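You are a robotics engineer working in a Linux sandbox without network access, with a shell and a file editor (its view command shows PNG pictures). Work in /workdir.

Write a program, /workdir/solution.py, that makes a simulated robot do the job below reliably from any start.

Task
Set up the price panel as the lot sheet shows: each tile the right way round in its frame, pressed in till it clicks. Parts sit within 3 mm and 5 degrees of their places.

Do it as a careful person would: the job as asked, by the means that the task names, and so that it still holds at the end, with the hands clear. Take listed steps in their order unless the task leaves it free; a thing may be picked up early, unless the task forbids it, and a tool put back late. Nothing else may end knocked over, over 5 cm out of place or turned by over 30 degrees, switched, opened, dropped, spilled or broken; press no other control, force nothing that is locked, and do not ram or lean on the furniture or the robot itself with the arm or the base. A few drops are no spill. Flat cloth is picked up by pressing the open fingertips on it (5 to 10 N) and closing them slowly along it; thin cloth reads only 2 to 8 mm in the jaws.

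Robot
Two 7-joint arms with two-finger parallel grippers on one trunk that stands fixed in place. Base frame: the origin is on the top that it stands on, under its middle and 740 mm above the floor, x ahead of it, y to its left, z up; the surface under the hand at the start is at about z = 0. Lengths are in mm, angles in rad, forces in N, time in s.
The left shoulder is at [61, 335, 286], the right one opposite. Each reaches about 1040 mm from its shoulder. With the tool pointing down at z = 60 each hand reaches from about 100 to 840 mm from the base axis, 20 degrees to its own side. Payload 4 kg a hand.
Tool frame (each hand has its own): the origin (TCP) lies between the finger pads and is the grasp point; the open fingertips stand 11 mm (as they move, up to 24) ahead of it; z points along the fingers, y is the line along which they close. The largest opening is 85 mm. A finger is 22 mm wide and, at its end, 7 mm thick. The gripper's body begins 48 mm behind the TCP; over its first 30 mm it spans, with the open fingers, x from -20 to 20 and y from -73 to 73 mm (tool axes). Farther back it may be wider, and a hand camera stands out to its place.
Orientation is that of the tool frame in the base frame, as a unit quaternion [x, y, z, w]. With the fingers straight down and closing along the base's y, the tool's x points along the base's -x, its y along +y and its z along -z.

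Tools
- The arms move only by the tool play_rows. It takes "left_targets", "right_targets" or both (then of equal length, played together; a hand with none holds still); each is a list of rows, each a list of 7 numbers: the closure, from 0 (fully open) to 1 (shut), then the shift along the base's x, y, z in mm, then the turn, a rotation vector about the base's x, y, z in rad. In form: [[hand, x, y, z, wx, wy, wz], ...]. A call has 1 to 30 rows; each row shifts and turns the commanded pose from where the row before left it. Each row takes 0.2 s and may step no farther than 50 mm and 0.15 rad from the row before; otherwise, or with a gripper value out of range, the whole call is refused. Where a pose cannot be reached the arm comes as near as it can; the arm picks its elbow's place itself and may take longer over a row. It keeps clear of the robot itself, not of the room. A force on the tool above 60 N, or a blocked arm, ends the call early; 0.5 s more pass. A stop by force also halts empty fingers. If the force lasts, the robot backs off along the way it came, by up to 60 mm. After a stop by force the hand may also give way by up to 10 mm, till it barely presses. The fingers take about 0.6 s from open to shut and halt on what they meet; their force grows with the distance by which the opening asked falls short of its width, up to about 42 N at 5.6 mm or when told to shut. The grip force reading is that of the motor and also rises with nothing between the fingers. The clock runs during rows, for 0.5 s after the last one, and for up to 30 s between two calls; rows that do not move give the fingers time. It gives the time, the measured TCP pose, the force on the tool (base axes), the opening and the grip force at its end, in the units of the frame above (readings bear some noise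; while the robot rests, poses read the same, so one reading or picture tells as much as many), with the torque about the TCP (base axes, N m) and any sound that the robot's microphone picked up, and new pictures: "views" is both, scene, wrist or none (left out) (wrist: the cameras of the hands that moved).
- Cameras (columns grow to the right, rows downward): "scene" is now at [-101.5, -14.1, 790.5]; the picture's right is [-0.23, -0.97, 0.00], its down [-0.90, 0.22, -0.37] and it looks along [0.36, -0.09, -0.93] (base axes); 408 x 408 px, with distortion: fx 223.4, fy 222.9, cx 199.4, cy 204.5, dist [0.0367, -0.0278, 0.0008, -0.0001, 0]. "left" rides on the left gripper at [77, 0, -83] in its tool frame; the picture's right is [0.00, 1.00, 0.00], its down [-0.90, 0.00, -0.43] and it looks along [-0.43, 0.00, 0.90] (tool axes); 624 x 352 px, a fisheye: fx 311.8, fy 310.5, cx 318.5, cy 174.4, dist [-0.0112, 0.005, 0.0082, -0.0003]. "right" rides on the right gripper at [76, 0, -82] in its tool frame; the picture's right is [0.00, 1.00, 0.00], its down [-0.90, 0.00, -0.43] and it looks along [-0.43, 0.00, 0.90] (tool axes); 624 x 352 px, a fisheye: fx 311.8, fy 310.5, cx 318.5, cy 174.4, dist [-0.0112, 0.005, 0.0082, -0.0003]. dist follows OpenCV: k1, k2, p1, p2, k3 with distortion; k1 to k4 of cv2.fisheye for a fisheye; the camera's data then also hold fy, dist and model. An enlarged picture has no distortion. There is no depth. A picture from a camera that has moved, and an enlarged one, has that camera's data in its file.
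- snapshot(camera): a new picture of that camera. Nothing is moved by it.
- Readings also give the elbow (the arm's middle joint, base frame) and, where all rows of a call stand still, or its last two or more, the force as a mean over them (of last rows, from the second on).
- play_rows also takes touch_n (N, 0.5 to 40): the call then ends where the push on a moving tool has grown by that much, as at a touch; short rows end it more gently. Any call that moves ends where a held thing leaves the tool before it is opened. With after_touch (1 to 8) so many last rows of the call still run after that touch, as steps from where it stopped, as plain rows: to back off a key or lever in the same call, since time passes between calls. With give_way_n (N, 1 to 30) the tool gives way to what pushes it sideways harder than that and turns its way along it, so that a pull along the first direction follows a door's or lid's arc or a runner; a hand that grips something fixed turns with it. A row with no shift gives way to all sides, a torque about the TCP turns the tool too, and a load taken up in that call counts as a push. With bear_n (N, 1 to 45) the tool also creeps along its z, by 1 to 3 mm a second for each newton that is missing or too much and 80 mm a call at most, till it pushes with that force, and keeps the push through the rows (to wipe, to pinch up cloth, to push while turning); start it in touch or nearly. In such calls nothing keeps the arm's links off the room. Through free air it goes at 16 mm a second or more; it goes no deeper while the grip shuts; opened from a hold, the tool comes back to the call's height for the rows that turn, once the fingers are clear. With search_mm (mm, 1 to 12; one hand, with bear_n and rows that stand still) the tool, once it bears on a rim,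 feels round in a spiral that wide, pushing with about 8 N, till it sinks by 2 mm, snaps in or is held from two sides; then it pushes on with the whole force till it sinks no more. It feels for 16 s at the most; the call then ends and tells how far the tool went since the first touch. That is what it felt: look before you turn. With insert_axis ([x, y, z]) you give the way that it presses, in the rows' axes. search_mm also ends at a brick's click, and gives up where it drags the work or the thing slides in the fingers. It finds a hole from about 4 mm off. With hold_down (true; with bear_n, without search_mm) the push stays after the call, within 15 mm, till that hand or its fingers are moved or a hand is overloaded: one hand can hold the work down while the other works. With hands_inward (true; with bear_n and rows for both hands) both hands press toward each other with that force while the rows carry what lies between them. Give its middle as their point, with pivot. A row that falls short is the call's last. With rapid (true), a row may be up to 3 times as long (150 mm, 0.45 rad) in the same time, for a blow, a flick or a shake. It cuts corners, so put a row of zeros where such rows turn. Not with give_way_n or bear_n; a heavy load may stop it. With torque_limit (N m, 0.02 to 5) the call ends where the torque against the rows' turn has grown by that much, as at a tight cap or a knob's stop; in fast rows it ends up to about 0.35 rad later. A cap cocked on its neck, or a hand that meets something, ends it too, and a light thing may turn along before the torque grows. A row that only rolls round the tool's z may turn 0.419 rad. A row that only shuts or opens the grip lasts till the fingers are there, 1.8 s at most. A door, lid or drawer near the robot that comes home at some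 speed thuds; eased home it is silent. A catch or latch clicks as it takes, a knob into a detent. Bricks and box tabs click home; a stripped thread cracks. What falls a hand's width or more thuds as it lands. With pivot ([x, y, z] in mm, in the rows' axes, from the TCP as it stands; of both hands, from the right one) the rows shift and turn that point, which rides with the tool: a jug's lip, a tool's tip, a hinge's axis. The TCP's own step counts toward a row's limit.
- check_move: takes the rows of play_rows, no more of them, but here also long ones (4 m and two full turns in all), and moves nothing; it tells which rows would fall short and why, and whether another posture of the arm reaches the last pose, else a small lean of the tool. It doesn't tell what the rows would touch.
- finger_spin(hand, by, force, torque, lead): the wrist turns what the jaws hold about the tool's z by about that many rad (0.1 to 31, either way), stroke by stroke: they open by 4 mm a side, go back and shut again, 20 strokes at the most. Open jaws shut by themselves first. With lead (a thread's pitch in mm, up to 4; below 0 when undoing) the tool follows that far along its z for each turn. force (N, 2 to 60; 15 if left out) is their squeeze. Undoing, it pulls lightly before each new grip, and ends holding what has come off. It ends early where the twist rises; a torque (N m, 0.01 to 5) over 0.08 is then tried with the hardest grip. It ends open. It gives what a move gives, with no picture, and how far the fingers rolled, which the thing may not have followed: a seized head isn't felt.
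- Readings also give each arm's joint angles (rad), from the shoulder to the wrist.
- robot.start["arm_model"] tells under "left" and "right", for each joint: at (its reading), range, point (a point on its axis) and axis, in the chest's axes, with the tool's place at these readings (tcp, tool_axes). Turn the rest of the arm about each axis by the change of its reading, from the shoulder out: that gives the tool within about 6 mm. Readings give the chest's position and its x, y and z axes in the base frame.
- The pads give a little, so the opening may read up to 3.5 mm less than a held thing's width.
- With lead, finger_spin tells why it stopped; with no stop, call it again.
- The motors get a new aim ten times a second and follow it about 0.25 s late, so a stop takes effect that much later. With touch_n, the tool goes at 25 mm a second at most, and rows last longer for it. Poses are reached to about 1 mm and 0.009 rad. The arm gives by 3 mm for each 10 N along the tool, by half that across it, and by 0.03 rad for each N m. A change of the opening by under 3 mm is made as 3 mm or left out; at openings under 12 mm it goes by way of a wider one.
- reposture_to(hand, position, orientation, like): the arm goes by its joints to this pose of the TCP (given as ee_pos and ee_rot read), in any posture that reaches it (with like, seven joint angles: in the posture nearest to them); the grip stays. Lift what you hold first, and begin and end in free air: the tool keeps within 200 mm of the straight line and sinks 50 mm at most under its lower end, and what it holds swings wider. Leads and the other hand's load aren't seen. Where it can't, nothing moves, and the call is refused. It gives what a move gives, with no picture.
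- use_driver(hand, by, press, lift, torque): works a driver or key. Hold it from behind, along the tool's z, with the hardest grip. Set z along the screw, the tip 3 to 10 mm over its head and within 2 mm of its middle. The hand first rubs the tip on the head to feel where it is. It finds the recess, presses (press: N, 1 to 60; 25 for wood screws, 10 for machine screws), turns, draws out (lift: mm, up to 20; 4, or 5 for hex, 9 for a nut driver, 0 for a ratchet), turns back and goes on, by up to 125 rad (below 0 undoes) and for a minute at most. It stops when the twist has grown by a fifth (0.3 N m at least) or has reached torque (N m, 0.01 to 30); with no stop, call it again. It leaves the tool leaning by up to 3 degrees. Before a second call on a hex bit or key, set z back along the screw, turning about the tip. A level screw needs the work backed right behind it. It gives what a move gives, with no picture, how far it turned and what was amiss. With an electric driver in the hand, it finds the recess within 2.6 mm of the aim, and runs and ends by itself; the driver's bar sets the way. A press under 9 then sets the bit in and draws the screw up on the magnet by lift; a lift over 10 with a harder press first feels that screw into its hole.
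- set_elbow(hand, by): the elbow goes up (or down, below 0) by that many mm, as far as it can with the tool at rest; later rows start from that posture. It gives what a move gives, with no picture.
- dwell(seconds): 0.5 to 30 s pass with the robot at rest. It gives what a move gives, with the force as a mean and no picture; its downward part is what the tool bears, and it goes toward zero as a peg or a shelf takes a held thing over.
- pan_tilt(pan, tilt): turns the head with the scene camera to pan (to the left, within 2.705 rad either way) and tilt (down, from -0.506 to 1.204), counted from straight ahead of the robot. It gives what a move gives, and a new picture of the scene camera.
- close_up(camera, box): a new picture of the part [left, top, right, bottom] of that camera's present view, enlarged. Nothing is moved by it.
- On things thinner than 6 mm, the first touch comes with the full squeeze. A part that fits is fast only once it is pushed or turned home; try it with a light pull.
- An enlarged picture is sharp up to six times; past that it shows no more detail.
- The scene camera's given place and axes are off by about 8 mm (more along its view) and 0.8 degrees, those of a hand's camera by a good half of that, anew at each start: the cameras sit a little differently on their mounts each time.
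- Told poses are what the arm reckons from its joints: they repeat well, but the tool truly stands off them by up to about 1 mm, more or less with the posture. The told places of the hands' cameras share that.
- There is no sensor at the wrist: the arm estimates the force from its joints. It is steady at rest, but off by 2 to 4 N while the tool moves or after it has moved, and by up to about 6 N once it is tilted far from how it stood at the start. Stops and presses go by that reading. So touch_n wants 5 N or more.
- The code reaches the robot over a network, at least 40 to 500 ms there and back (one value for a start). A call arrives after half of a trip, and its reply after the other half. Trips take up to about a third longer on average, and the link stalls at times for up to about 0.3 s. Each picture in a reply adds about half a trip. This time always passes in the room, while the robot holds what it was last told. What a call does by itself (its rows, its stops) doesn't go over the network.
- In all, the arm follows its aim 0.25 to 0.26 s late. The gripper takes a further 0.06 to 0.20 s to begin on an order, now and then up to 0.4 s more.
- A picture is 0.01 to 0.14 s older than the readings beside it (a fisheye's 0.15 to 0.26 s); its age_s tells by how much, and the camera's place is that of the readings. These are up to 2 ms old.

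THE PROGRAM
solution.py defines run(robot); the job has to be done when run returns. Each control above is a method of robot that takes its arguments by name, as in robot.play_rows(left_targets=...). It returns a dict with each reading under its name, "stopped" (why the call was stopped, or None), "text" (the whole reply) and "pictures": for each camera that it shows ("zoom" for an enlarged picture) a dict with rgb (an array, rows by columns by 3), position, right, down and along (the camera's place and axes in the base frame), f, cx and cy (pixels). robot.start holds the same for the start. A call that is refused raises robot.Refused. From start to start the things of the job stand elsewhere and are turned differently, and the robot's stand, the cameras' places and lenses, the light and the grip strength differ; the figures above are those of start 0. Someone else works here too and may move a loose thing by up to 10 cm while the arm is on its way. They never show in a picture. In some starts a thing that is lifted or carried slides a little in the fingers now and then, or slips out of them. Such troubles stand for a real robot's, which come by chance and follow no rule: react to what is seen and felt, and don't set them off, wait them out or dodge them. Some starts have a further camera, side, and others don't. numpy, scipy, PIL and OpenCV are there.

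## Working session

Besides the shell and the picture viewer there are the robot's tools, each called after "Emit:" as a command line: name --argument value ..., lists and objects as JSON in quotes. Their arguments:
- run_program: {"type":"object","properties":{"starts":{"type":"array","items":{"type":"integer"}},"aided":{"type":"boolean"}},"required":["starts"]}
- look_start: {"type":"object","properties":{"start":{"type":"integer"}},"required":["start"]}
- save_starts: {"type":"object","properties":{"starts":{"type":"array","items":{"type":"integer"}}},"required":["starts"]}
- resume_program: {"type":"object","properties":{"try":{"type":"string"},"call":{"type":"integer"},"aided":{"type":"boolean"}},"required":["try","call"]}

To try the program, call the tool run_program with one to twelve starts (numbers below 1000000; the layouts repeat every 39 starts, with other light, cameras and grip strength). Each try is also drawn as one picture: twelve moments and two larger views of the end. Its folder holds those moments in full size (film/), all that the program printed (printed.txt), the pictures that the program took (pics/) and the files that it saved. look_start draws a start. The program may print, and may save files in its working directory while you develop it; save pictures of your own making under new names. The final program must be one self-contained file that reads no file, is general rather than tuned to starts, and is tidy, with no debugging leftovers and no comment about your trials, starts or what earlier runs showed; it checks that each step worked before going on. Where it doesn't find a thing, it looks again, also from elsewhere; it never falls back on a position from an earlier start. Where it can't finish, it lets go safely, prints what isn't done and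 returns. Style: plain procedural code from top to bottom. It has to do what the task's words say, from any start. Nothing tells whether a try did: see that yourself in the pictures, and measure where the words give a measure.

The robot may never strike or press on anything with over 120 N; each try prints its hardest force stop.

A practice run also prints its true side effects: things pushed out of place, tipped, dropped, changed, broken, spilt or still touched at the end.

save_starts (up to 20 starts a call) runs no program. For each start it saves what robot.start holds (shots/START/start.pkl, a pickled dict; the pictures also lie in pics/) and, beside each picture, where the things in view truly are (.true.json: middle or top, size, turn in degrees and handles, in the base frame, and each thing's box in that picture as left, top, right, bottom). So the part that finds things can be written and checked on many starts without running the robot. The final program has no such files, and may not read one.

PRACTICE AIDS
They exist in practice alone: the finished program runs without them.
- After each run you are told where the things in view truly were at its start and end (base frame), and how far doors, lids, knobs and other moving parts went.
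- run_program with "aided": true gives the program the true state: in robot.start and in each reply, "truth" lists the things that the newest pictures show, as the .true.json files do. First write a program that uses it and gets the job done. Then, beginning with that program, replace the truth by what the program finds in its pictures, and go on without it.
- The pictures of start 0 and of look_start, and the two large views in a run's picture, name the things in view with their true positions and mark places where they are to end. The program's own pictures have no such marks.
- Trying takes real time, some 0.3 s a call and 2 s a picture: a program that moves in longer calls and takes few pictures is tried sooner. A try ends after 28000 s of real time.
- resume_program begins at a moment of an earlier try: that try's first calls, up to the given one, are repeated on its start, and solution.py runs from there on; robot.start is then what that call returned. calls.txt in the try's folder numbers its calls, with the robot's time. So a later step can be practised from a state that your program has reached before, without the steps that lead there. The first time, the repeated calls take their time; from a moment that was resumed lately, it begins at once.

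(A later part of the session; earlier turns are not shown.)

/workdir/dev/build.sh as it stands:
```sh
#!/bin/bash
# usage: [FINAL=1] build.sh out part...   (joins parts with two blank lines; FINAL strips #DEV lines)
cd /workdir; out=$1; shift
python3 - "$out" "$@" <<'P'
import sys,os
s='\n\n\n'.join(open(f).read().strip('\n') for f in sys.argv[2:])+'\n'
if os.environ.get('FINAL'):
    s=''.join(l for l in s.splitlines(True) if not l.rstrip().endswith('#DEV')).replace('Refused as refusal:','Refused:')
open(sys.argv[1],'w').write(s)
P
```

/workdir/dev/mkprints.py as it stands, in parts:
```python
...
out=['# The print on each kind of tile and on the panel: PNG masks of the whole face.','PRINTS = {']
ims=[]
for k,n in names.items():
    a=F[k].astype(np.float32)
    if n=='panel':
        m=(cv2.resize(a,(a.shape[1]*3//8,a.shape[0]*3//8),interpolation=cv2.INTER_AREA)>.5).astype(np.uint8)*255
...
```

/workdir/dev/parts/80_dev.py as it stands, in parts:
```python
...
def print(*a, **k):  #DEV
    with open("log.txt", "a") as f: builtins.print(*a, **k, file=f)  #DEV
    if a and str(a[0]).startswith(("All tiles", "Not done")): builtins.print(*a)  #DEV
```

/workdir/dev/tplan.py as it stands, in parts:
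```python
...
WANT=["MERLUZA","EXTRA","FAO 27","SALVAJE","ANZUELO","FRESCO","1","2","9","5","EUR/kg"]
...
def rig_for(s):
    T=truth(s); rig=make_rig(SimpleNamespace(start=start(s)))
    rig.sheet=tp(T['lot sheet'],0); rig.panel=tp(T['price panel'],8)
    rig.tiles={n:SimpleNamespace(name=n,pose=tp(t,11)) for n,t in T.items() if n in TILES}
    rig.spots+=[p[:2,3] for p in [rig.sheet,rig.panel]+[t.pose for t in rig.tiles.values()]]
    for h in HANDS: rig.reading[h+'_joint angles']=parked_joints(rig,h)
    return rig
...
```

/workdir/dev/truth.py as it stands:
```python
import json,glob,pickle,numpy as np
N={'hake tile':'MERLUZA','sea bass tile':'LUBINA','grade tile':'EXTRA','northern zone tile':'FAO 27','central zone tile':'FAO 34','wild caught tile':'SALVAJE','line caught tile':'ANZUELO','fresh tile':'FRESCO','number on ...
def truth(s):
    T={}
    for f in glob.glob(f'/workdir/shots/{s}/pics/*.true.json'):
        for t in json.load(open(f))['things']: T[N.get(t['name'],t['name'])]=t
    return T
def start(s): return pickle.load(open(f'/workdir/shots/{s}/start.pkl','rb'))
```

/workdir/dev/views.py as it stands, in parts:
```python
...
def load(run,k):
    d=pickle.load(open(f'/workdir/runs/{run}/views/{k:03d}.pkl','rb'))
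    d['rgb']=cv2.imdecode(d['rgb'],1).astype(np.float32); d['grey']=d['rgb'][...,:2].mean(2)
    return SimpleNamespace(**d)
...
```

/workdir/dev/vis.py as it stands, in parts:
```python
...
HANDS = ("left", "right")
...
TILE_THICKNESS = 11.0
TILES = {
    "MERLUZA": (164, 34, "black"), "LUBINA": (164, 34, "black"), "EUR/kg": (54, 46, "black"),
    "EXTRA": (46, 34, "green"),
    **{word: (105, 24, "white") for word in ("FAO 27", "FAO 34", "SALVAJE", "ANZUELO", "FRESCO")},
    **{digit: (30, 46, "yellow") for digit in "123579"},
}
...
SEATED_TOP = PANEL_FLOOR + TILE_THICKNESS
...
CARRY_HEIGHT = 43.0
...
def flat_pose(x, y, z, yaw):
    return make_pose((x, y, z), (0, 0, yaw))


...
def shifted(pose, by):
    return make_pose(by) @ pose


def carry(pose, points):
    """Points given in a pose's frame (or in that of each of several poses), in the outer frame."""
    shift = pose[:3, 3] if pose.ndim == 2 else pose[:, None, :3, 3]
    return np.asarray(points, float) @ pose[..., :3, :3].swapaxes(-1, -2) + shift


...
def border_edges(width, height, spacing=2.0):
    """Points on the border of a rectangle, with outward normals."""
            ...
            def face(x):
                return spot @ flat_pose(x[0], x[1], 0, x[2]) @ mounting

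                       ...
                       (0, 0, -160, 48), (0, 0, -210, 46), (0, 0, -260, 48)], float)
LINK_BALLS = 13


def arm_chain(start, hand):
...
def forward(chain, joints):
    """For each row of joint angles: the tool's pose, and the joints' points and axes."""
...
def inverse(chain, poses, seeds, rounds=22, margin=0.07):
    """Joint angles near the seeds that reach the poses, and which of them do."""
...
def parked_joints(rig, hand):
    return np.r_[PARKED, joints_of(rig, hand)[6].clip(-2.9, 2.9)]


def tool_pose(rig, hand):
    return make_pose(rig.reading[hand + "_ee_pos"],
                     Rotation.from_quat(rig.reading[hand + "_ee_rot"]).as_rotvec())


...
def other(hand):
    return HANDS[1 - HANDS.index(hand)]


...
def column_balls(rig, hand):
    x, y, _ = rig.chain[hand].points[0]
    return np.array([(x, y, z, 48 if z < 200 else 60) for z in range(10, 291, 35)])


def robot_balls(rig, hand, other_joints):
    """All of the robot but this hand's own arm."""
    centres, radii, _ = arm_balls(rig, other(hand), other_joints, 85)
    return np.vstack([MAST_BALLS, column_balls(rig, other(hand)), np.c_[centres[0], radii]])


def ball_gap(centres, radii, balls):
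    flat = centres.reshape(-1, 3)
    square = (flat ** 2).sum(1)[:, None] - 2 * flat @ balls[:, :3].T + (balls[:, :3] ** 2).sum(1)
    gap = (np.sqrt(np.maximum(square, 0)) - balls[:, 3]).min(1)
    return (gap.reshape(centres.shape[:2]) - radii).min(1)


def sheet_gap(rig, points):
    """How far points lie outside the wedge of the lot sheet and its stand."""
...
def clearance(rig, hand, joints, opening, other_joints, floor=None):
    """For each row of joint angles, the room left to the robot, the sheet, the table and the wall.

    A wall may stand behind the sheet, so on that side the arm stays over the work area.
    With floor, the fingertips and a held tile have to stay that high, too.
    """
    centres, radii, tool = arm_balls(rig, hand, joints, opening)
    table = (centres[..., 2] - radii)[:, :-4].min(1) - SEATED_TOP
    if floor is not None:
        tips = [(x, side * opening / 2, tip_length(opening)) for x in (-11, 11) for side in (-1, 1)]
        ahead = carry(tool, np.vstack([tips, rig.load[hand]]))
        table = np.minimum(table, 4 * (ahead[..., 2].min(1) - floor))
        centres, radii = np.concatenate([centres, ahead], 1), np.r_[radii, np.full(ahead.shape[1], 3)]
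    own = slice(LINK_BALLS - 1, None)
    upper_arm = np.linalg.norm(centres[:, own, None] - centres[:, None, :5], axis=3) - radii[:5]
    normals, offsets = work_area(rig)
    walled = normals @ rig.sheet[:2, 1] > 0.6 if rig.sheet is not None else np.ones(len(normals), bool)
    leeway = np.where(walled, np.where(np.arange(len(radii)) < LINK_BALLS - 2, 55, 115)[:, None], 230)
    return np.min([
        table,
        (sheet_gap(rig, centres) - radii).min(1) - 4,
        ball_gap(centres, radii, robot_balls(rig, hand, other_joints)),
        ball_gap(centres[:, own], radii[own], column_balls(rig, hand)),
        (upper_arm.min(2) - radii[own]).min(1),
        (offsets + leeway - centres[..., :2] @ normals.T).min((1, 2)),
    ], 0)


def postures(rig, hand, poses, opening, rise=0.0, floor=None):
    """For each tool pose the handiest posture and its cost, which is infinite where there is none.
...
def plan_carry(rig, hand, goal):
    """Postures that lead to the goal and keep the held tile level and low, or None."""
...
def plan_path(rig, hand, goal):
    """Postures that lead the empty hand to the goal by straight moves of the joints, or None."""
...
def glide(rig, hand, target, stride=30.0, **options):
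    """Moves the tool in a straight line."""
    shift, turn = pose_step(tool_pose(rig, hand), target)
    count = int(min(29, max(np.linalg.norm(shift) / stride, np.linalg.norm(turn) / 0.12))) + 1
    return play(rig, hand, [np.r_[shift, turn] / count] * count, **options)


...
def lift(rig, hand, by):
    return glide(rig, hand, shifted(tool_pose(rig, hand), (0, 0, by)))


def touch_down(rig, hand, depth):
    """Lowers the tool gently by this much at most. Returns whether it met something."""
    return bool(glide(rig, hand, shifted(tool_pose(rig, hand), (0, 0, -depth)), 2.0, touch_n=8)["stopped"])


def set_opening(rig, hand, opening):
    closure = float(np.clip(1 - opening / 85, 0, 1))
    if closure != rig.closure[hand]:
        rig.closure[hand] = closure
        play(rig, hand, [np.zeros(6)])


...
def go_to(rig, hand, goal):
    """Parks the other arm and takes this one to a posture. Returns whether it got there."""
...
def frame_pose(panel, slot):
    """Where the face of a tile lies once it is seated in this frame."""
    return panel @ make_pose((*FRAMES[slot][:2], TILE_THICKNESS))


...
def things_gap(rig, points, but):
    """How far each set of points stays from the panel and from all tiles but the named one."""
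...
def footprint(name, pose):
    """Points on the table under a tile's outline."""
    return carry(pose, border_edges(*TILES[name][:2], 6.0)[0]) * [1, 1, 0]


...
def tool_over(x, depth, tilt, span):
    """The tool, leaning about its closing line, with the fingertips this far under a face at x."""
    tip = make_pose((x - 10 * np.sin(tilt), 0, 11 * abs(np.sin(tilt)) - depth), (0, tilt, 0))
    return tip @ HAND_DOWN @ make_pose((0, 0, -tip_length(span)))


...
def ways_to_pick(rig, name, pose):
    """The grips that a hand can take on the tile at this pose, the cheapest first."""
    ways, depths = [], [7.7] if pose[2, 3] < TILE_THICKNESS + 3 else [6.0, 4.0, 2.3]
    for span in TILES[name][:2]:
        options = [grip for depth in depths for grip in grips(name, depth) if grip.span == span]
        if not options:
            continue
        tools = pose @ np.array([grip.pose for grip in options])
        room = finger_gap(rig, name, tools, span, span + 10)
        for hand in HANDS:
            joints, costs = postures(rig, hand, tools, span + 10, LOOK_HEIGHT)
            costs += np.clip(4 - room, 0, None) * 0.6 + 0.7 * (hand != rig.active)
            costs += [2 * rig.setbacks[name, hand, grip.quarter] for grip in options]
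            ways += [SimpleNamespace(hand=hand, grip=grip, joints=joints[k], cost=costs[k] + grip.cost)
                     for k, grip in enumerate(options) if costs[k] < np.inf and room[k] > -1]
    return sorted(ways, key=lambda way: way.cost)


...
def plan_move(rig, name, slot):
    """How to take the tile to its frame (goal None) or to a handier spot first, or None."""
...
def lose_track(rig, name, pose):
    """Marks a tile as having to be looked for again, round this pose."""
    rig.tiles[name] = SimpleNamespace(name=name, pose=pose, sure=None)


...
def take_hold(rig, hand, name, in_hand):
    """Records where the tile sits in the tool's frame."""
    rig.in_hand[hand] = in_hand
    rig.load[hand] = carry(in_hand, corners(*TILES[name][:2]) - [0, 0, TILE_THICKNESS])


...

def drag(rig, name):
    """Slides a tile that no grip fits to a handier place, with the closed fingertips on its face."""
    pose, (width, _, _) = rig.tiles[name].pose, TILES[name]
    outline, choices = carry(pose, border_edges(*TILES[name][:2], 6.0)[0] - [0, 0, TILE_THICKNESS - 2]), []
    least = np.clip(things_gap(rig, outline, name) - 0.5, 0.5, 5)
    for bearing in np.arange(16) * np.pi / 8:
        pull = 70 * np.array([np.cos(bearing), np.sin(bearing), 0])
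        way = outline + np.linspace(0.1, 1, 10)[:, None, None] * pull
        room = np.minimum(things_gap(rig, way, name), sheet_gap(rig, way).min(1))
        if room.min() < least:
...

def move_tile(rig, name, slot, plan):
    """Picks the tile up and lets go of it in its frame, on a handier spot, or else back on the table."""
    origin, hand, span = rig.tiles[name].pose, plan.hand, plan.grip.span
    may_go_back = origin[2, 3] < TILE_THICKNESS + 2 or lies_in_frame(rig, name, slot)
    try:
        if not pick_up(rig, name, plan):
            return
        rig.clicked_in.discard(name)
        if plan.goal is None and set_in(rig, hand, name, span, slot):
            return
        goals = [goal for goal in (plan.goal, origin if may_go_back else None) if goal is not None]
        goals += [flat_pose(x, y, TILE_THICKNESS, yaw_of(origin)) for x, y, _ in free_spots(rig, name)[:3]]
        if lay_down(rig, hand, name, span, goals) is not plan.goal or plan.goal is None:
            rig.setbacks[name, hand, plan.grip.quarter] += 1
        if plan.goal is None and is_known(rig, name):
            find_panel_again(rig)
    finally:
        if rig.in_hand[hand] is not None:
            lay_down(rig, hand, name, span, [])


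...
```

```bash
cd /workdir && export OMP_NUM_THREADS=1 OPENBLAS_NUM_THREADS=1 && python dev/tplan.py $(seq 0 38) > /tmp/plan_old.txt 2>&1 &
cd /workdir && export OMP_NUM_THREADS=1 OPENBLAS_NUM_THREADS=1 && sleep 3 && python3 - <<'P'
p='dev/parts/30_arms.py'
s=open(p).read()
s=s.replace('''        ball_gap(centres, radii, robot_balls(rig, hand, other_joints)),
        ball_gap(centres[:, own], radii[own], column_balls(rig, hand)),
''','''        ball_gap(centres, radii, robot_balls(rig, hand, other_joints)) - BODY_MARGIN,
        ball_gap(centres[:, own], radii[own], column_balls(rig, hand)) - BODY_MARGIN,
''').replace('''LINK_BALLS = 13
''','''LINK_BALLS = 13
BODY_MARGIN = 14.0
''')
open(p,'w').write(s)
p='dev/parts/50_plan.py'
s=open(p).read()
s=s.replace("[6.0, 4.0, 2.3]","[6.0, 4.0]")
open(p,'w').write(s)
P
dev/build.sh dev/vis.py dev/parts/[0-9]*; sed -i '/^import builtins/,+3d' dev/vis.py; python dev/tplan.py $(seq 0 38) > /tmp/plan_new.txt 2>&1; wait; sleep 5; diff <(cut -d' ' -f1,3- /tmp/plan_old.txt) <(cut -d' ' -f1,3- /tmp/plan_new.txt) | cut -c1-250
```

```text
1,4c1,4
< 0 EUR/kg[386, -385]:l0.25=2.2 1[287, -438]:r-0.25=3.3 2[134, -575]:r-0.25=3.3
< 1 EXTRA[93, -118]:l0.25=2.4 ANZUELO[830, 4]:l0.5=3.7 FAO 27[981, -41]:r0.75>[648, -38]=8.0
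< 2 ANZUELO[841, -49]:r0.5>[692, -33]=7.5 SALVAJE[774, -202]:r-0.25=2.4 FAO 27[954, -10]:l0.75=7.3
< 3 5[145, -278]:l-0.25=4.0
---
> 0 EUR/kg[386, -385]:l0.25=2.2 5[42, -220]:l-0.25=5.6 1[287, -438]:r-0.25=3.3 2[134, -575]:r-0.25=3.3
> 1 1[156, 45]:l-0.25=2.4 ANZUELO[830, 4]:l0.5=3.7 FAO 27[981, -41]:r0.75>[648, -38]=8.0
> 2 1[157, 10]:r0.5=2.7 ANZUELO[841, -49]:r0.5>[692, -33]=7.5 SALVAJE[774, -202]:r-0.25=2.4 FAO 27[954, -10]:l0.75=7.3
> 3 5[145, -278]:l-0.25=4.7
7,10c7,10
< 6 5[44, -246]:l-0.25=5.2 1[314, -413]:r-0.25=3.0 2[190, -583]:r-0.25=3.7
< 7 5[176, -327]:l-0.25=3.6 9[416, -350]:l0.25=2.2 EUR/kg[510, -335]:r-0.25=2.4 EXTRA[425, -470]:l0.75=4.8 2[226, -529]:r0.25=3.5
< 8 5[90, -232]:l-0.25=3.8 EUR/kg[465, -274]:r0.25=5.2 SALVAJE[402, 129]:r-0.25=2.6
< 9 1[136, -243]:l-0.25=3.2 2[299, -356]:l0.25=2.2 FAO 27[223, 434]:r0.25=2.4
---
> 6 9[227, -376]:l0.25=1.8 5[44, -246]:l-0.25=5.9 1[314, -413]:r-0.25=3.0 2[190, -583]:r-0.25=3.7
> 7 5[176, -327]:l-0.25=4.1 9[416, -350]:l0.25=2.2 EUR/kg[510, -335]:r-0.25=2.4 EXTRA[425, -470]:l0.75=4.8 2[226, -529]:r0.25=3.5
> 8 5[90, -232]:l-0.25=4.5 EUR/kg[465, -274]:r0.25=5.2 SALVAJE[402, 129]:r-0.25=2.6
> 9 1[136, -243]:l-0.25=4.3 5[-18, -218]:l0=4.5 2[299, -356]:l0.25=2.2 FAO 27[223, 434]:r0.25=3.7
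13c13
< 12 1[295, -404]:l0.25=2.7 2[98, -543]:r-0.25=3.9
---
> 12 1[295, -404]:l0.25=2.7 FAO 27[153, 170]:r0.25=2.2 2[98, -543]:r-0.25=3.9
15,16c15,16
< 14 1[339, -367]:l0.5=2.8 2[143, -426]:l0.75=7.5 EXTRA[576, -405]:r-0.25=2.8
< 15 5[152, -299]:l-0.25=4.3 2[157, -503]:l0.5=4.4
---
> 14 1[339, -367]:l0.5=2.8 2[143, -426]:l0.75>[261, -295]=8.1 EXTRA[576, -405]:r-0.25=2.8
> 15 5[152, -299]:l-0.25=5.0 2[157, -503]:l0.5=5.5
18,23c18,23
< 17 9[297, -361]:l0.25=2.9 5[155, -356]:l-0.25=4.1 EUR/kg[371, -407]:l0.25=4.3 1[299, -442]:r-0.25=3.1 2[64, -453]:r-0.5>[363, 33]=7.7 FAO 27[217, 392]:r-0.25=3.7
< 18 2[107, 240]:r-0.25=3.5 FAO 27[899, 10]:r0.75=5.0 ANZUELO[926, -136]:r0.75=7.1
< 19 ANZUELO[786, -178]:r0.5=4.2 FAO 27[908, -12]:NONE(0)
< 20 MERLUZA[731, 58]:r-0.25=1.8 ANZUELO[865, -39]:r0.5=4.5 FAO 27[951, 66]:l0.75=6.2
< 21 EUR/kg[398, -318]:l-0.25=1.7 5[127, -244]:l0.25=3.6 1[177, -338]:l-0.25=2.7 2[118, -416]:l0.75>[310, 85]=7.3
< 22 5[150, -339]:l-0.25>[275, -302]=4.5 1[306, -414]:l0.25=3.4 2[34, -503]:r0.5=5.0 FAO 27[314, 350]:r0.25=2.3
---
> 17 9[297, -361]:l0.25=2.9 5[155, -356]:l-0.25=4.8 EUR/kg[371, -407]:l0.25=4.8 1[299, -442]:r-0.25=3.1 2[64, -453]:r-0.5>[363, 33]=7.7 FAO 27[217, 392]:r-0.25=4.0
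> 18 2[107, 240]:r-0.25>[246, 217]=5.0 FAO 27[899, 10]:r0.75=5.0 ANZUELO[926, -136]:r0.75=7.8
> 19 EXTRA[144, -76]:r0.25=2.4 ANZUELO[786, -178]:r0.5=4.2 FAO 27[908, -12]:NONE(0)
> 20 MERLUZA[731, 58]:r-0.25=1.8 ANZUELO[865, -39]:r0.5=4.5 FAO 27[951, 66]:l0.75=6.3
> 21 EUR/kg[398, -318]:l-0.25=1.7 5[127, -244]:l0.5=4.8 1[177, -338]:l-0.25=3.5 2[118, -416]:r0.75>[310, 85]=6.7
> 22 5[150, -339]:l-0.25>[275, -302]=5.2 1[306, -414]:l0.25=3.4 2[34, -503]:r0.5=5.0 FAO 27[314, 350]:r0.25=2.3
25,26c25,26
< 24 EUR/kg[479, -415]:r0.25=4.6 9[240, -425]:l0.25=4.1 5[102, -442]:r0.75=5.1 2[171, -572]:r0.25=2.6
< 25 5[138, -268]:l-0.25=4.3 EUR/kg[452, -365]:l0.25=2.3 EXTRA[495, -451]:r0.25=3.0
---
> 24 EUR/kg[479, -415]:r0.25=4.6 9[240, -425]:l0.25=4.8 5[102, -442]:r0.75=5.1 2[171, -572]:r0.25=2.6
> 25 5[138, -268]:l-0.25>[319, 82]=5.5 EUR/kg[452, -365]:l0.25=2.3 EXTRA[495, -451]:r0.25=3.0
28,30c28,30
< 27 EXTRA[149, -241]:l-0.25=1.7 5[-69, 137]:r0.25=2.8 2[-133, -269]:l-0.25=4.4
< 28 EUR/kg[426, -269]:l-0.25=3.4 9[315, -396]:l0.25=4.2 5[233, -427]:l0.25=3.8 2[107, -498]:r0.75=6.4 1[339, -532]:r0.25=3.7
< 29 9[378, -349]:l-0.25=3.2 5[99, -232]:l-0.25=3.5 EUR/kg[494, -320]:l-0.25=4.8
---
> 27 EXTRA[149, -241]:l-0.25=1.7 5[-69, 137]:r0.25=3.5 2[-133, -269]:l-0.25=4.5
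> 28 EUR/kg[426, -269]:l-0.25=3.4 9[315, -396]:r0.5=5.2 5[233, -427]:l0.25=5.8 2[107, -498]:r0.75=6.4 1[339, -532]:r0.25=3.7
> 29 9[378, -349]:l-0.25=3.2 5[99, -232]:l-0.25=4.2 EUR/kg[494, -320]:l-0.25=4.8
33,39c33,39
< 32 5[110, -231]:l-0.25=3.4 1[328, -388]:l-0.25=3.9
< 33 5[139, -255]:l0.5=6.6 FAO 27[304, 371]:r0.25=2.2
< 34 2[91, -460]:r0.75=6.9
< 35 EUR/kg[443, -384]:r-0.25=3.4 9[333, -408]:l0.25=2.6 1[259, -388]:l0.25=2.0 5[110, -245]:l0.25=3.9
< 36 9[300, -374]:l0.25=2.4 EUR/kg[384, -419]:l0.5=3.7 5[168, -427]:l0.5>[136, -142]=3.3 2[138, -509]:l0.5>[136, -142]=4.8
< 37 9[299, -365]:l-0.25=2.8 EUR/kg[480, -314]:l-0.25=1.7 1[352, -453]:r0.5=4.9 2[203, -536]:l0.75=4.1 FAO 27[277, 294]:r0.25=3.7
< 38 1[328, -382]:l0.25=2.7 EUR/kg[437, -375]:r0.25=3.1 9[173, -310]:l-0.25=2.6
---
> 32 5[110, -231]:l-0.25=4.1 1[328, -388]:r-0.25=4.5 FAO 27[331, 295]:r0.25=2.4
> 33 5[139, -255]:l-0.25>[253, -244]=5.2 FAO 27[304, 371]:r0.25=2.2
> 34 FAO 27[149, 259]:r-0.25=4.6 2[91, -460]:r0.75=6.9
> 35 EUR/kg[443, -384]:r-0.25=3.4 9[333, -408]:l0.25=2.6 1[259, -388]:l0.25=2.0 5[110, -245]:l0.75=5.6
> 36 9[300, -374]:l0.25=2.4 EUR/kg[384, -419]:l0.5=3.7 5[168, -427]:l0.5>[136, -142]=3.8 2[138, -509]:l0.5>[136, -142]=5.6
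> 37 9[299, -365]:l-0.25=2.9 EUR/kg[480, -314]:l-0.25=1.7 1[352, -453]:r0.75=5.2 2[203, -536]:l0.75=4.1 FAO 27[277, 294]:r0.25=3.7
> 38 1[328, -382]:l0.25=2.7 EUR/kg[437, -375]:r0.25=3.1 9[173, -310]:l-0.25=3.1
```

```bash
cd /workdir && python3 - <<'P'
p='dev/parts/30_arms.py'
s=open(p).read()
old='''    return np.min([
        table,
        (sheet_gap(rig, centres) - radii).min(1) - 4,
        ball_gap(centres, radii, robot_balls(rig, hand, other_joints)) - BODY_MARGIN,
        ball_gap(centres[:, own], radii[own], column_balls(rig, hand)) - BODY_MARGIN,
'''
new='''    body = np.minimum(ball_gap(centres, radii, robot_balls(rig, hand, other_joints)),
                      ball_gap(centres[:, own], radii[own], column_balls(rig, hand)))
    return np.min([
        table,
        2 * (body - BODY_MARGIN),
        (sheet_gap(rig, centres) - radii).min(1) - 4,
'''
assert old in s
s=s.replace(old,new)
open(p,'w').write(s)

p='dev/parts/60_job.py'
s=open(p).read()
old=s[s.index('def drag('):s.index('def move_tile(')]
new='''def drag(rig, name, slot):
    """Slides a tile that no grip fits to a handier place, with the closed fingertips on its face."""
    pose, plan = rig.tiles[name].pose, plan_drag(rig, name, slot)
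    print("  drag", plan and (plan.cost, plan.hand, plan.pull))  #DEV
    if plan and go_to(rig, plan.hand, plan.joints):
        set_opening(rig, plan.hand, 0)
        # A leaning hand is soft, so it may bear on the tile without a touch being felt.
        if touch_down(rig, plan.hand, 32):
            lift(rig, plan.hand, -2)
        glide(rig, plan.hand, shifted(tool_pose(rig, plan.hand), plan.pull), 6.0)
        lift(rig, plan.hand, 50)
        pose = shifted(pose, plan.pull)
    lose_track(rig, name, pose)


'''
s=s.replace(old,new).replace("drag(rig, name)\n","drag(rig, name, slot)\n")
open(p,'w').write(s)

p='dev/parts/50_plan.py'
s=open(p).read().rstrip('\n')
s+='''


def plan_drag(rig, name, slot):
    """How a fingertip can slide the tile toward its frame or into the open, or None."""
    pose, width = rig.tiles[name].pose, TILES[name][0]
    outline = carry(pose, border_edges(*TILES[name][:2], 6.0)[0] - [0, 0, TILE_THICKNESS - 2])
    least = np.clip(things_gap(rig, outline, name) - 0.5, 0.5, 5)
    to_frame = (frame_pose(rig.panel, slot) - pose)[:3, 3] * [1, 1, 0]
    length, plans = np.clip(np.linalg.norm(to_frame), 5, 70), []
    leans = np.array([(yaw, tilt) for yaw in np.arange(16) * np.pi / 8 for tilt in (0, 0.5, 0.8, 1.0, 1.1)])
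    for bearing in np.arctan2(to_frame[1], to_frame[0]) + np.arange(16) * np.pi / 8:
        pull = length * np.array([np.cos(bearing), np.sin(bearing), 0])
        way = outline + np.linspace(0.2, 1, 10)[:, None, None] * pull
        room = np.minimum(things_gap(rig, way, name), sheet_gap(rig, way).min(1))
        if room.min() < least:
            continue
        spot = carry(pose, [[np.sign(pull @ pose[:3, 0]) * (width / 2 - 15), 0, 0]])[0]
        tools = np.array([flat_pose(*spot, yaw) @ tool_over(0, 0, tilt, 0) for yaw, tilt in leans])
        left_over = 2.5 * np.linalg.norm(to_frame - pull) / length - min(room[-1], 20) / 10
        for hand in HANDS:
            joints, costs = postures(rig, hand, tools, 0, 25)
            costs += postures(rig, hand, shifted(tools, pull), 0)[1] + 2 * leans[:, 1] + left_over
            if costs.min() < np.inf:
                plans.append(SimpleNamespace(hand=hand, joints=joints[costs.argmin()], pull=pull, cost=costs.min()))
    return min(plans, key=lambda plan: plan.cost, default=None)
'''
open(p,'w').write(s)
P
dev/build.sh dev/vis.py dev/parts/[0-9]*; sed -i '/^import builtins/,+3d' dev/vis.py
cat > dev/mc.py <<'P'
import sys,time; sys.path.insert(0,'dev')
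from tplan import *
import vis, builtins
vis.print=lambda *a,**k:None
def solve_tile(rig,n,k):
    """offline imitation of seat_tile"""
    log=[]
    for it in range(8):
        p=plan_move(rig,n,k)
        if p is None:
            d=plan_drag(rig,n,k)
            if d is None: return False,log+['NONE']
            log.append('drag'); rig.tiles[n].pose=shifted(rig.tiles[n].pose,d.pull); continue
        h=p.hand
        for hh in HANDS: rig.reading[hh+'_joint angles']=parked_joints(rig,hh)
        rig.reading[h+'_finger_gap']=p.grip.span+10
        if plan_path(rig,h,p.joints) is None: rig.setbacks[n,h,p.grip.quarter]+=1; log.append('nopath'); continue
        tool=shifted(rig.tiles[n].pose@p.grip.pose,(0,0,32))
        j,ok=inverse(rig.chain[h],tool[None],[p.joints]); rig.reading[h+'_joint angles']=j[0]; rig.reading[h+'_finger_gap']=p.grip.span; rig.active=h
        take_hold(rig,h,n,np.linalg.inv(p.grip.pose))
        goal=frame_pose(rig.panel,k) if p.goal is None else p.goal
        js,c=postures(rig,h,[goal@p.grip.pose],p.grip.span+8,CARRY_HEIGHT-goal[2,3])
        path=plan_carry(rig,h,js[0]) if c[0]<np.inf else None
        rig.in_hand[h],rig.load[h]=None,np.zeros((0,3))
        if path is None: rig.setbacks[n,h,p.grip.quarter]+=1; log.append('nocarry'); continue
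        if p.goal is None: return True,log
        log.append('stage'); rig.tiles[n].pose=p.goal
    return False,log+['gave up']
for s in map(int,sys.argv[2:]):
    r=np.random.default_rng(s+1000*int(sys.argv[1])); out=[]; t0=time.time(); cnt=0
    for k,n in enumerate(WANT):
        rig=rig_for(s)
        if n not in rig.tiles: continue
        base=rig.tiles[n].pose
        feet=np.array([(0,0),(60,330),(60,-330)])
        if np.linalg.norm(base[:2,3]-feet,axis=1).min()>260 and np.linalg.norm(base[:2,3])<640 and sheet_gap(rig,base[:3,3])>170: continue
        for tr in range(100):
            a=r.uniform(0,7); d=r.uniform(40,100); pose=shifted(base,(d*np.cos(a),d*np.sin(a),0))@flat_pose(0,0,0,r.uniform(-.3,.3))
            fp=footprint(n,pose)
            if things_gap(rig,fp,n)>10 and sheet_gap(rig,fp).min()>15 and np.linalg.norm(fp[:,None,:2]-feet,axis=2).min()>62: break
        else: continue
        rig.tiles[n].pose=pose; rig.spots.append(pose[:2,3]); cnt+=1
        ok,log=solve_tile(rig,n,k)
        if not ok or [l for l in log if l!='stage']: out.append(f"{'' if ok else 'FAIL '}{n}{pose[:2,3].astype(int).tolist()}:{','.join(log)}")
    print(s,cnt,f'{time.time()-t0:.0f}s',*out,sep=' | ',flush=True)
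P
export OMP_NUM_THREADS=1 OPENBLAS_NUM_THREADS=1; (timeout 550 python dev/mc.py 0 $(seq 0 2 38) > /tmp/mc0.txt 2>&1 &  timeout 550 python dev/mc.py 0 $(seq 1 2 38) > /tmp/mc1.txt 2>&1; wait); cat /tmp/mc0.txt /tmp/mc1.txt | sort -n | cut -c1-260
```

```text
0 | 9 | 2s
1 | 11 | 3s
2 | 11 | 2s | FAO 27[945, -83]:drag
3 | 6 | 1s
4 | 11 | 6s | 1[91, -6]:drag
5 | 9 | 2s
6 | 7 | 2s
7 | 7 | 4s | 5[141, -420]:nocarry,stage
8 | 6 | 2s
9 | 9 | 2s
10 | 11 | 5s | FAO 27[992, -80]:drag,drag,drag | ANZUELO[880, -133]:drag
11 | 8 | 2s
12 | 8 | 2s
13 | 6 | 2s
14 | 7 | 2s
15 | 8 | 3s
16 | 7 | 2s
17 | 7 | 2s
18 | 11 | 3s
19 | 10 | 5s | FAO 27[1002, 0]:drag,drag,stage
20 | 11 | 4s | FAO 27[1022, 13]:nocarry,stage
21 | 8 | 2s
22 | 7 | 2s
23 | 8 | 2s
24 | 5 | 1s
25 | 7 | 2s
26 | 7 | 2s
27 | 8 | 22s | FAIL 2[-41, -293]:nocarry,nocarry,nocarry,nopath,nocarry,nocarry,nocarry,nocarry,gave up
28 | 7 | 2s
29 | 8 | 2s
30 | 8 | 2s
31 | 8 | 2s
32 | 6 | 2s
33 | 8 | 2s
34 | 8 | 2s
35 | 7 | 2s
36 | 7 | 3s
37 | 8 | 2s
38 | 9 | 2s
```

```bash
cd /workdir && export OMP_NUM_THREADS=1 OPENBLAS_NUM_THREADS=1; (for k in 1 2 3 4; do timeout 270 python dev/mc.py $k $(seq 0 38); done > /tmp/mc0.txt 2>&1 &  for k in 5 6 7 8; do timeout 270 python dev/mc.py $k $(seq 0 38); done > /tmp/mc1.txt 2>&1; wait); cat /tmp/mc0.txt /tmp/mc1.txt | awk -F'|' '{s+=$2} END{print s, "cases"}'; cat /tmp/mc0.txt /tmp/mc1.txt | grep -E "FAIL|nocarry,nocarry|nopath|Error" | sort -n | cut -c1-260
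```

```text
2514 cases
0 | 9 | 5s | 2[79, -503]:nocarry,nocarry,stage
0 | 9 | 6s | 2[202, -512]:nocarry,nocarry,stage
1 | 11 | 10s | FAIL FAO 27[1043, -7]:nocarry,nocarry,nocarry,nocarry,nocarry,nocarry,nocarry,nocarry,gave up
2 | 11 | 5s | ANZUELO[831, 19]:drag,nocarry,nocarry,stage
4 | 11 | 11s | FAIL ANZUELO[871, -149]:nocarry,nocarry,nocarry,nocarry,nocarry,nocarry,nocarry,nocarry,gave up
6 | 7 | 20s | 5[-25, -314]:nocarry,nocarry,nocarry,nopath,nocarry,nocarry,nopath
7 | 7 | 5s | EXTRA[487, -473]:nocarry | 5[183, -402]:nocarry,nocarry,stage
9 | 9 | 6s | 5[-42, -288]:nocarry,nocarry
10 | 11 | 2s | FAIL FAO 27[1039, -54]:NONE
10 | 11 | 2s | FAIL FAO 27[1042, 20]:NONE
10 | 11 | 4s | EXTRA[242, -286]:nocarry | FAIL FAO 27[1040, 11]:NONE
17 | 7 | 11s | FAIL FAO 27[135, 446]:nocarry,nocarry,nocarry,nocarry,nocarry,nocarry,nocarry,nocarry,gave up
19 | 10 | 12s | FAIL FAO 27[873, -56]:drag,nocarry,nocarry,nocarry,nocarry,nocarry,nocarry,nocarry,gave up
21 | 8 | 12s | FAIL 2[49, -418]:nocarry,nocarry,nocarry,nocarry,nocarry,nocarry,nocarry,nocarry,gave up
22 | 7 | 5s | 2[-55, -536]:nocarry,nocarry,stage
22 | 7 | 5s | 2[11, -543]:nocarry,nocarry,stage
22 | 7 | 6s | 2[-12, -560]:nocarry,nocarry,stage
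27 | 8 | 13s | FAIL 2[-169, -218]:nocarry,nocarry,nocarry,nocarry,nocarry,nocarry,nocarry,nocarry,gave up
27 | 8 | 15s | 1[64, -59]:drag | FAIL 2[-213, -296]:nocarry,nocarry,nocarry,nocarry,nocarry,nocarry,nocarry,nocarry,gave up
27 | 8 | 15s | FAIL 2[-202, -294]:nocarry,nocarry,nocarry,nocarry,nocarry,nocarry,nocarry,nocarry,gave up
27 | 8 | 15s | FAIL 2[-202, -323]:nocarry,nocarry,nocarry,nocarry,nocarry,nocarry,nocarry,nocarry,gave up
27 | 8 | 16s | 2[-173, -183]:nocarry,nocarry,nocarry,nopath,nopath
```

```bash
cd /workdir && python3 - <<'P'
s=open('dev/mc.py').read()
s=s.replace("for s in map(int,sys.argv[2:]):","import pickle,os\nfor s in map(int,sys.argv[2:] if __name__=='__main__' else []):")
s=s.replace("        ok,log=solve_tile(rig,n,k)\n","        ok,log=solve_tile(rig,n,k)\n        if not ok or 'nocarry' in log or 'nopath' in log: pickle.dump((s,k,n,pose),open(f'dev/hard/{s}_{k}_{sys.argv[1]}.pkl','wb'))\n")
s=s.replace("        rig.in_hand[h],rig.load[h]=None,np.zeros((0,3))\n","""        if path is None and VERBOSE:
            pp=plan_path(rig,h,js[0]) if c[0]<np.inf else None
            hi=None
            if pp: 
                w=[j[0]]+pp; T=forward(rig.chain[h],np.vstack([np.linspace(a,b,10) for a,b in zip(w,w[1:])]))[0]@rig.in_hand[h]; hi=(len(pp),T[:,2,3].max().round(),np.arccos(T[:,2,2].min()).round(2))
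            print('  ',h,p.grip.quarter,p.grip.tilt,round(p.total,1),p.goal is not None and p.goal[:2,3].round(),'ok',ok[0],'cost',c[0].round(1),'room',clearance(rig,h,j,p.grip.span,parked_joints(rig,other(h)),SEATED_TOP).round(),j[0].round(1),js[0].round(1),hi)
        rig.in_hand[h],rig.load[h]=None,np.zeros((0,3))
""")
s=s.replace("def solve_tile","VERBOSE=[]\ndef solve_tile")
open('dev/mc.py','w').write(s)
open('dev/hardrun.py','w').write('''import sys,glob; sys.path.insert(0,'dev')
from mc import *
if len(sys.argv)>1 and sys.argv[1]=='-v': VERBOSE.append(1); files=sys.argv[2:]
else: files=sys.argv[1:]
for f in files:
    s,k,n,pose=pickle.load(open(f,'rb')); rig=rig_for(s); rig.tiles[n].pose=pose; rig.spots.append(pose[:2,3]); t0=time.time()
    ok,log=solve_tile(rig,n,k); print(f,n,pose[:2,3].round(),'ok' if ok else 'FAIL',','.join(log),f'{time.time()-t0:.0f}s',flush=True)
''')
P
mkdir -p dev/hard; export OMP_NUM_THREADS=1 OPENBLAS_NUM_THREADS=1; (for k in 0 1 2 3 4; do timeout 270 python dev/mc.py $k 0 1 2 4 6 7 9 10 17 19 20 21 22 27; done > /tmp/mc0.txt 2>&1 &  for k in 5 6 7 8; do timeout 270 python dev/mc.py $k 0 1 2 4 6 7 9 10 17 19 20 21 22 27; done > /tmp/mc1.txt 2>&1; wait); ls dev/hard | wc -l; python dev/hardrun.py dev/hard/* > /tmp/h.txt; grep FAIL /tmp/h.txt
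```

```text
38
dev/hard/10_2_4.pkl FAO 27 [1042.   21.] FAIL NONE 0s
dev/hard/10_2_6.pkl FAO 27 [1040.  -54.] FAIL NONE 0s
dev/hard/10_2_7.pkl FAO 27 [1040.   11.] FAIL NONE 0s
dev/hard/17_2_3.pkl FAO 27 [135. 447.] FAIL nocarry,nocarry,nocarry,nocarry,nocarry,nocarry,nocarry,nocarry,gave up 9s
dev/hard/19_2_8.pkl FAO 27 [873. -57.] FAIL drag,nocarry,nocarry,nocarry,nocarry,nocarry,nocarry,nocarry,gave up 9s
dev/hard/1_2_2.pkl FAO 27 [1044.   -7.] FAIL nocarry,nocarry,nocarry,nocarry,nocarry,nocarry,nocarry,nocarry,gave up 10s
dev/hard/21_7_2.pkl 2 [  49. -419.] FAIL nocarry,nocarry,nocarry,nocarry,nocarry,nocarry,nocarry,nocarry,gave up 13s
dev/hard/27_7_0.pkl 2 [ -42. -293.] FAIL nocarry,nocarry,nocarry,nopath,nocarry,nocarry,nocarry,nocarry,gave up 22s
dev/hard/27_7_1.pkl 2 [-202. -324.] FAIL nocarry,nocarry,nocarry,nocarry,nocarry,nocarry,nocarry,nocarry,gave up 16s
dev/hard/27_7_4.pkl 2 [-214. -296.] FAIL nocarry,nocarry,nocarry,nocarry,nocarry,nocarry,nocarry,nocarry,gave up 13s
dev/hard/27_7_5.pkl 2 [-202. -295.] FAIL nocarry,nocarry,nocarry,nocarry,nocarry,nocarry,nocarry,nocarry,gave up 17s
dev/hard/27_7_8.pkl 2 [-169. -218.] FAIL nocarry,nocarry,nocarry,nocarry,nocarry,nocarry,nocarry,nocarry,gave up 12s
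dev/hard/4_4_4.pkl ANZUELO [ 871. -149.] FAIL nocarry,nocarry,nocarry,nocarry,nocarry,nocarry,nocarry,nocarry,gave up 9s
```

```bash
cd /workdir && export OMP_NUM_THREADS=1 OPENBLAS_NUM_THREADS=1; timeout 500 python dev/hardrun.py -v dev/hard/{17_2_3,19_2_8,1_2_2,21_7_2,27_7_1,27_7_8,4_4_4}.pkl | awk '!seen[substr($0,1,22)]++' | cut -c1-220
```

```text
   left 0 0.5 7.8 False ok True cost 1.5 room [33.] [-1.8  0.6 -0.4  2.4 -0.   0.6  2.7] [ 1.3  1.1  0.4  1.  -0.1  1.5 -2.7] (5, 226.0, 0.97)
   left 0 0.5 8.7 False ok True cost 1.5 room [33.] [-1.8  0.6 -0.4  2.4 -0.   0.6  2.7] [ 1.3  1.1  0.4  1.  -0.1  1.5 -2.7] (3, 335.0, 1.29)
   left 0 0.5 10.7 False ok True cost 1.5 room [33.] [-1.8  0.6 -0.4  2.4 -0.   0.6  2.7] [ 1.3  1.1  0.4  1.  -0.1  1.5 -2.7] (5, 149.0, 0.98)
   left 0 0.5 12.7 False ok True cost 1.5 room [33.] [-1.8  0.6 -0.4  2.4 -0.   0.6  2.7] [ 1.3  1.1  0.4  1.  -0.1  1.5 -2.7] (4, 316.0, 1.02)
   left 0 0.5 14.7 False ok True cost 1.5 room [33.] [-1.8  0.6 -0.4  2.4 -0.   0.6  2.7] [ 1.3  1.1  0.4  1.  -0.1  1.5 -2.7] (6, 193.0, 0.92)
   left 0 0.5 16.7 False ok True cost 1.5 room [33.] [-1.8  0.6 -0.4  2.4 -0.   0.6  2.7] [ 1.3  1.1  0.4  1.  -0.1  1.5 -2.7] (3, 354.0, 1.03)
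   left 0 0.5 18.7 False ok True cost 1.5 room [33.] [-1.8  0.6 -0.4  2.4 -0.   0.6  2.7] [ 1.3  1.1  0.4  1.  -0.1  1.5 -2.7] None
   left 0 0.5 20.7 False ok True cost 1.5 room [33.] [-1.8  0.6 -0.4  2.4 -0.   0.6  2.7] [ 1.3  1.1  0.4  1.  -0.1  1.5 -2.7] (3, 251.0, 0.78)
dev/hard/17_2_3.pkl FAO 27 [135. 447.] FAIL nocarry,nocarry,nocarry,nocarry,nocarry,nocarry,nocarry,nocarry,gave up 29s
   left 2 0.9 10.7 [485. 220.] ok True cost 1.8 room [52.] [ 0.1  1.5 -0.4  0.3 -0.6  1.2  1.6] [ 1.2  1.   0.4  1.8  0.7  0.9 -2.5] (3, 343.0, 0.96)
   left 2 0.9 10.9 [485. 220.] ok True cost 1.8 room [52.] [ 0.1  1.5 -0.4  0.3 -0.6  1.2  1.6] [ 1.2  1.   0.4  1.8  0.7  0.9 -2.5] (3, 343.0, 0.96)
   left 2 0.9 12.9 [485. 220.] ok True cost 1.8 room [52.] [ 0.1  1.5 -0.4  0.3 -0.6  1.2  1.6] [ 1.2  1.   0.4  1.8  0.7  0.9 -2.5] (3, 343.0, 0.96)
   left 2 0.9 14.9 [485. 220.] ok True cost 1.8 room [52.] [ 0.1  1.5 -0.4  0.3 -0.6  1.2  1.6] [ 1.2  1.   0.4  1.8  0.7  0.9 -2.5] (3, 343.0, 0.96)
   left 2 0.9 16.9 [485. 220.] ok True cost 1.8 room [52.] [ 0.1  1.5 -0.4  0.3 -0.6  1.2  1.6] [ 1.2  1.   0.4  1.8  0.7  0.9 -2.5] (3, 343.0, 0.96)
   left 2 0.9 18.9 [485. 220.] ok True cost 1.8 room [52.] [ 0.1  1.5 -0.4  0.3 -0.6  1.2  1.6] [ 1.2  1.   0.4  1.8  0.7  0.9 -2.5] (3, 343.0, 0.96)
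   left 2 0.9 20.9 [485. 220.] ok True cost 1.8 room [52.] [ 0.1  1.5 -0.4  0.3 -0.6  1.2  1.6] [ 1.2  1.   0.4  1.8  0.7  0.9 -2.5] (3, 343.0, 0.96)
dev/hard/19_2_8.pkl FAO 27 [873. -57.] FAIL drag,nocarry,nocarry,nocarry,nocarry,nocarry,nocarry,nocarry,gave up 11s
   right 2 1.05 10.5 [318. 232.] ok True cost 1.9 room [35.] [ 0.4  1.5  0.3  0.4 -0.   0.2 -0.3] [ 0.5  1.4 -0.4  0.8 -0.6  1.5  2.2] (3, 343.0, 0.51)
   right 2 1.05 10.8 [318. 232.] ok True cost 1.9 room [35.] [ 0.4  1.5  0.3  0.4 -0.   0.2 -0.3] [ 0.5  1.4 -0.4  0.8 -0.6  1.5  2.2] (3, 343.0, 0.51)
   right 2 1.05 12.8 [318. 232.] ok True cost 1.9 room [35.] [ 0.4  1.5  0.3  0.4 -0.   0.2 -0.3] [ 0.5  1.4 -0.4  0.8 -0.6  1.5  2.2] (3, 343.0, 0.51)
   right 2 1.05 14.8 [318. 232.] ok True cost 1.9 room [35.] [ 0.4  1.5  0.3  0.4 -0.   0.2 -0.3] [ 0.5  1.4 -0.4  0.8 -0.6  1.5  2.2] (3, 343.0, 0.51)
   right 2 1.05 16.8 [318. 232.] ok True cost 1.9 room [35.] [ 0.4  1.5  0.3  0.4 -0.   0.2 -0.3] [ 0.5  1.4 -0.4  0.8 -0.6  1.5  2.2] (3, 343.0, 0.51)
   right 2 1.05 18.8 [318. 232.] ok True cost 1.9 room [35.] [ 0.4  1.5  0.3  0.4 -0.   0.2 -0.3] [ 0.5  1.4 -0.4  0.8 -0.6  1.5  2.2] (3, 343.0, 0.51)
   right 2 1.05 20.8 [318. 232.] ok True cost 1.9 room [35.] [ 0.4  1.5  0.3  0.4 -0.   0.2 -0.3] [ 0.5  1.4 -0.4  0.8 -0.6  1.5  2.2] (3, 343.0, 0.51)
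   right 2 1.05 22.8 [318. 232.] ok True cost 1.9 room [35.] [ 0.4  1.5  0.3  0.4 -0.   0.2 -0.3] [ 0.5  1.4 -0.4  0.8 -0.6  1.5  2.2] (3, 343.0, 0.51)
dev/hard/1_2_2.pkl FAO 27 [1044.   -7.] FAIL nocarry,nocarry,nocarry,nocarry,nocarry,nocarry,nocarry,nocarry,gave up 10s
   right 1 0.75 8.5 False ok True cost 1.4 room [-3.] [-0.9  0.7  0.4  2.3 -0.1  0.8 -2.8] [ 0.5  0.9 -0.2  1.7 -0.3  1.2  2.7] (2, 243.0, 1.43)
   right 1 0.75 9.6 False ok True cost 1.4 room [-3.] [-0.9  0.7  0.4  2.3 -0.1  0.8 -2.8] [ 0.5  0.9 -0.2  1.7 -0.3  1.2  2.7] (2, 243.0, 1.43)
   right 0 0.9 11.1 [ 160. -155.] ok True cost 2.1 room [-5.] [-2.2  0.9  0.2  2.3 -0.4  0.9 -2.9] [ 1.6  0.9  0.4  1.9 -0.   1.2 -2.8] (3, 280.0, 1.01)
   right 1 0.75 11.9 False ok True cost 1.4 room [-3.] [-0.9  0.7  0.4  2.3 -0.1  0.8 -2.8] [ 0.5  0.9 -0.2  1.7 -0.3  1.2  2.7] (2, 243.0, 1.43)
   right 0 0.9 13.1 [ 160. -155.] ok True cost 2.1 room [-5.] [-2.2  0.9  0.2  2.3 -0.4  0.9 -2.9] [ 1.6  0.9  0.4  1.9 -0.   1.2 -2.8] (2, 157.0, 0.4)
   right 1 0.75 13.9 False ok True cost 1.4 room [-3.] [-0.9  0.7  0.4  2.3 -0.1  0.8 -2.8] [ 0.5  0.9 -0.2  1.7 -0.3  1.2  2.7] (2, 243.0, 1.43)
   right 0 0.9 15.1 [ 160. -155.] ok True cost 2.1 room [-5.] [-2.2  0.9  0.2  2.3 -0.4  0.9 -2.9] [ 1.6  0.9  0.4  1.9 -0.   1.2 -2.8] (2, 64.0, 0.53)
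   right 1 0.75 15.9 False ok True cost 1.4 room [-3.] [-0.9  0.7  0.4  2.3 -0.1  0.8 -2.8] [ 0.5  0.9 -0.2  1.7 -0.3  1.2  2.7] (2, 243.0, 1.43)
dev/hard/21_7_2.pkl 2 [  49. -419.] FAIL nocarry,nocarry,nocarry,nocarry,nocarry,nocarry,nocarry,nocarry,gave up 13s
   right 1 -0.25 3.2 False ok True cost 0.4 room [52.] [ 2.7  0.6 -0.3  2.2  0.1  0.6 -0.6] [1.4 0.7 0.1 1.7 0.2 0.9 1. ] (3, 234.0, 0.49)
   right 3 0.25 3.1 False ok True cost 1.2 room [52.] [ 2.7  0.6 -0.3  2.2  0.1  0.6  2.5] [ 1.4  0.7  0.1  1.7  0.2  0.9 -2.1] (3, 173.0, 0.8)
   right 2 0 3.6 False ok True cost 0.8 room [52.] [ 2.8  0.5 -0.4  2.4  0.6  0.3  0.2] [ 1.1  0.7 -0.2  1.8  0.2  0.7  2.7] (3, 196.0, 0.92)
   right 0 0 3.7 False ok True cost 0.6 room [52.] [ 2.8  0.5 -0.4  2.4  0.6  0.3 -2.9] [ 1.2  0.7  0.   1.8 -0.   0.7 -0.3] (4, 83.0, 0.57)
   right 1 -0.25 5.0 False ok True cost 0.4 room [52.] [ 2.7  0.6 -0.3  2.2  0.1  0.6 -0.6] [1.4 0.7 0.1 1.7 0.2 0.9 1. ] (3, 249.0, 0.55)
   right 3 0.25 5.1 False ok True cost 1.2 room [52.] [ 2.7  0.6 -0.3  2.2  0.1  0.6  2.5] [ 1.4  0.7  0.1  1.7  0.2  0.9 -2.1] (3, 276.0, 0.36)
   right 2 0 5.6 False ok True cost 0.8 room [52.] [ 2.8  0.5 -0.4  2.4  0.6  0.3  0.2] [ 1.1  0.7 -0.2  1.8  0.2  0.7  2.7] (3, 122.0, 0.66)
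   right 0 0 5.7 False ok True cost 0.6 room [52.] [ 2.8  0.5 -0.4  2.4  0.6  0.3 -2.9] [ 1.2  0.7  0.   1.8 -0.   0.7 -0.3] (3, 165.0, 0.43)
dev/hard/27_7_1.pkl 2 [-202. -324.] FAIL nocarry,nocarry,nocarry,nocarry,nocarry,nocarry,nocarry,nocarry,gave up 24s
   right 1 -0.25 3.0 False ok True cost 0.3 room [52.] [ 2.5  0.5 -0.1  2.2 -0.1  0.6 -0.3] [1.4 0.7 0.1 1.7 0.2 0.9 1. ] (3, 246.0, 0.43)
   right 2 -0.25 3.2 False ok True cost 0.6 room [52.] [ 2.6  0.5 -0.4  2.3  0.6  0.6  0.2] [1.3 0.6 0.1 2.  0.1 0.3 2.7] (3, 420.0, 0.77)
   left 3 -0.25 3.2 False ok True cost 0.3 room [52.] [ 1.7  1.1 -0.5  1.   0.3  1.3 -1.1] [ 0.8  0.6 -0.   2.1 -0.   0.7 -0.2] (2, 214.0, 0.34)
   left 3 -0.25 3.8 False ok True cost 0.3 room [52.] [ 1.7  1.1 -0.5  1.   0.3  1.3 -1.1] [ 0.8  0.6 -0.   2.1 -0.   0.7 -0.2] (2, 76.0, 0.26)
dev/hard/27_7_8.pkl 2 [-169. -218.] ok nocarry,nocarry,nocarry,nocarry,nocarry 14s
   left 2 0.9 10.4 [484. 250.] ok True cost 1.7 room [52.] [ 0.2  1.5 -0.4  0.3 -0.4  0.8  1.2] [ 1.2  0.9  0.5  1.9  0.7  0.8 -2.5] (3, 343.0, 0.72)
   left 2 0.9 10.1 [484. 250.] ok True cost 1.7 room [52.] [ 0.2  1.5 -0.4  0.3 -0.4  0.8  1.2] [ 1.2  0.9  0.5  1.9  0.7  0.8 -2.5] (3, 343.0, 0.72)
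   left 2 0.9 12.1 [484. 250.] ok True cost 1.7 room [52.] [ 0.2  1.5 -0.4  0.3 -0.4  0.8  1.2] [ 1.2  0.9  0.5  1.9  0.7  0.8 -2.5] (3, 343.0, 0.72)
   left 2 0.9 14.1 [484. 250.] ok True cost 1.7 room [52.] [ 0.2  1.5 -0.4  0.3 -0.4  0.8  1.2] [ 1.2  0.9  0.5  1.9  0.7  0.8 -2.5] (3, 343.0, 0.72)
   left 2 0.9 16.1 [484. 250.] ok True cost 1.7 room [52.] [ 0.2  1.5 -0.4  0.3 -0.4  0.8  1.2] [ 1.2  0.9  0.5  1.9  0.7  0.8 -2.5] (3, 343.0, 0.72)
   left 2 0.9 18.1 [484. 250.] ok True cost 1.7 room [52.] [ 0.2  1.5 -0.4  0.3 -0.4  0.8  1.2] [ 1.2  0.9  0.5  1.9  0.7  0.8 -2.5] (3, 343.0, 0.72)
   left 2 0.9 20.1 [484. 250.] ok True cost 1.7 room [52.] [ 0.2  1.5 -0.4  0.3 -0.4  0.8  1.2] [ 1.2  0.9  0.5  1.9  0.7  0.8 -2.5] (3, 343.0, 0.72)
   left 2 0.9 22.1 [484. 250.] ok True cost 1.7 room [52.] [ 0.2  1.5 -0.4  0.3 -0.4  0.8  1.2] [ 1.2  0.9  0.5  1.9  0.7  0.8 -2.5] (3, 343.0, 0.72)
dev/hard/4_4_4.pkl ANZUELO [ 871. -149.] FAIL nocarry,nocarry,nocarry,nocarry,nocarry,nocarry,nocarry,nocarry,gave up 10s
```

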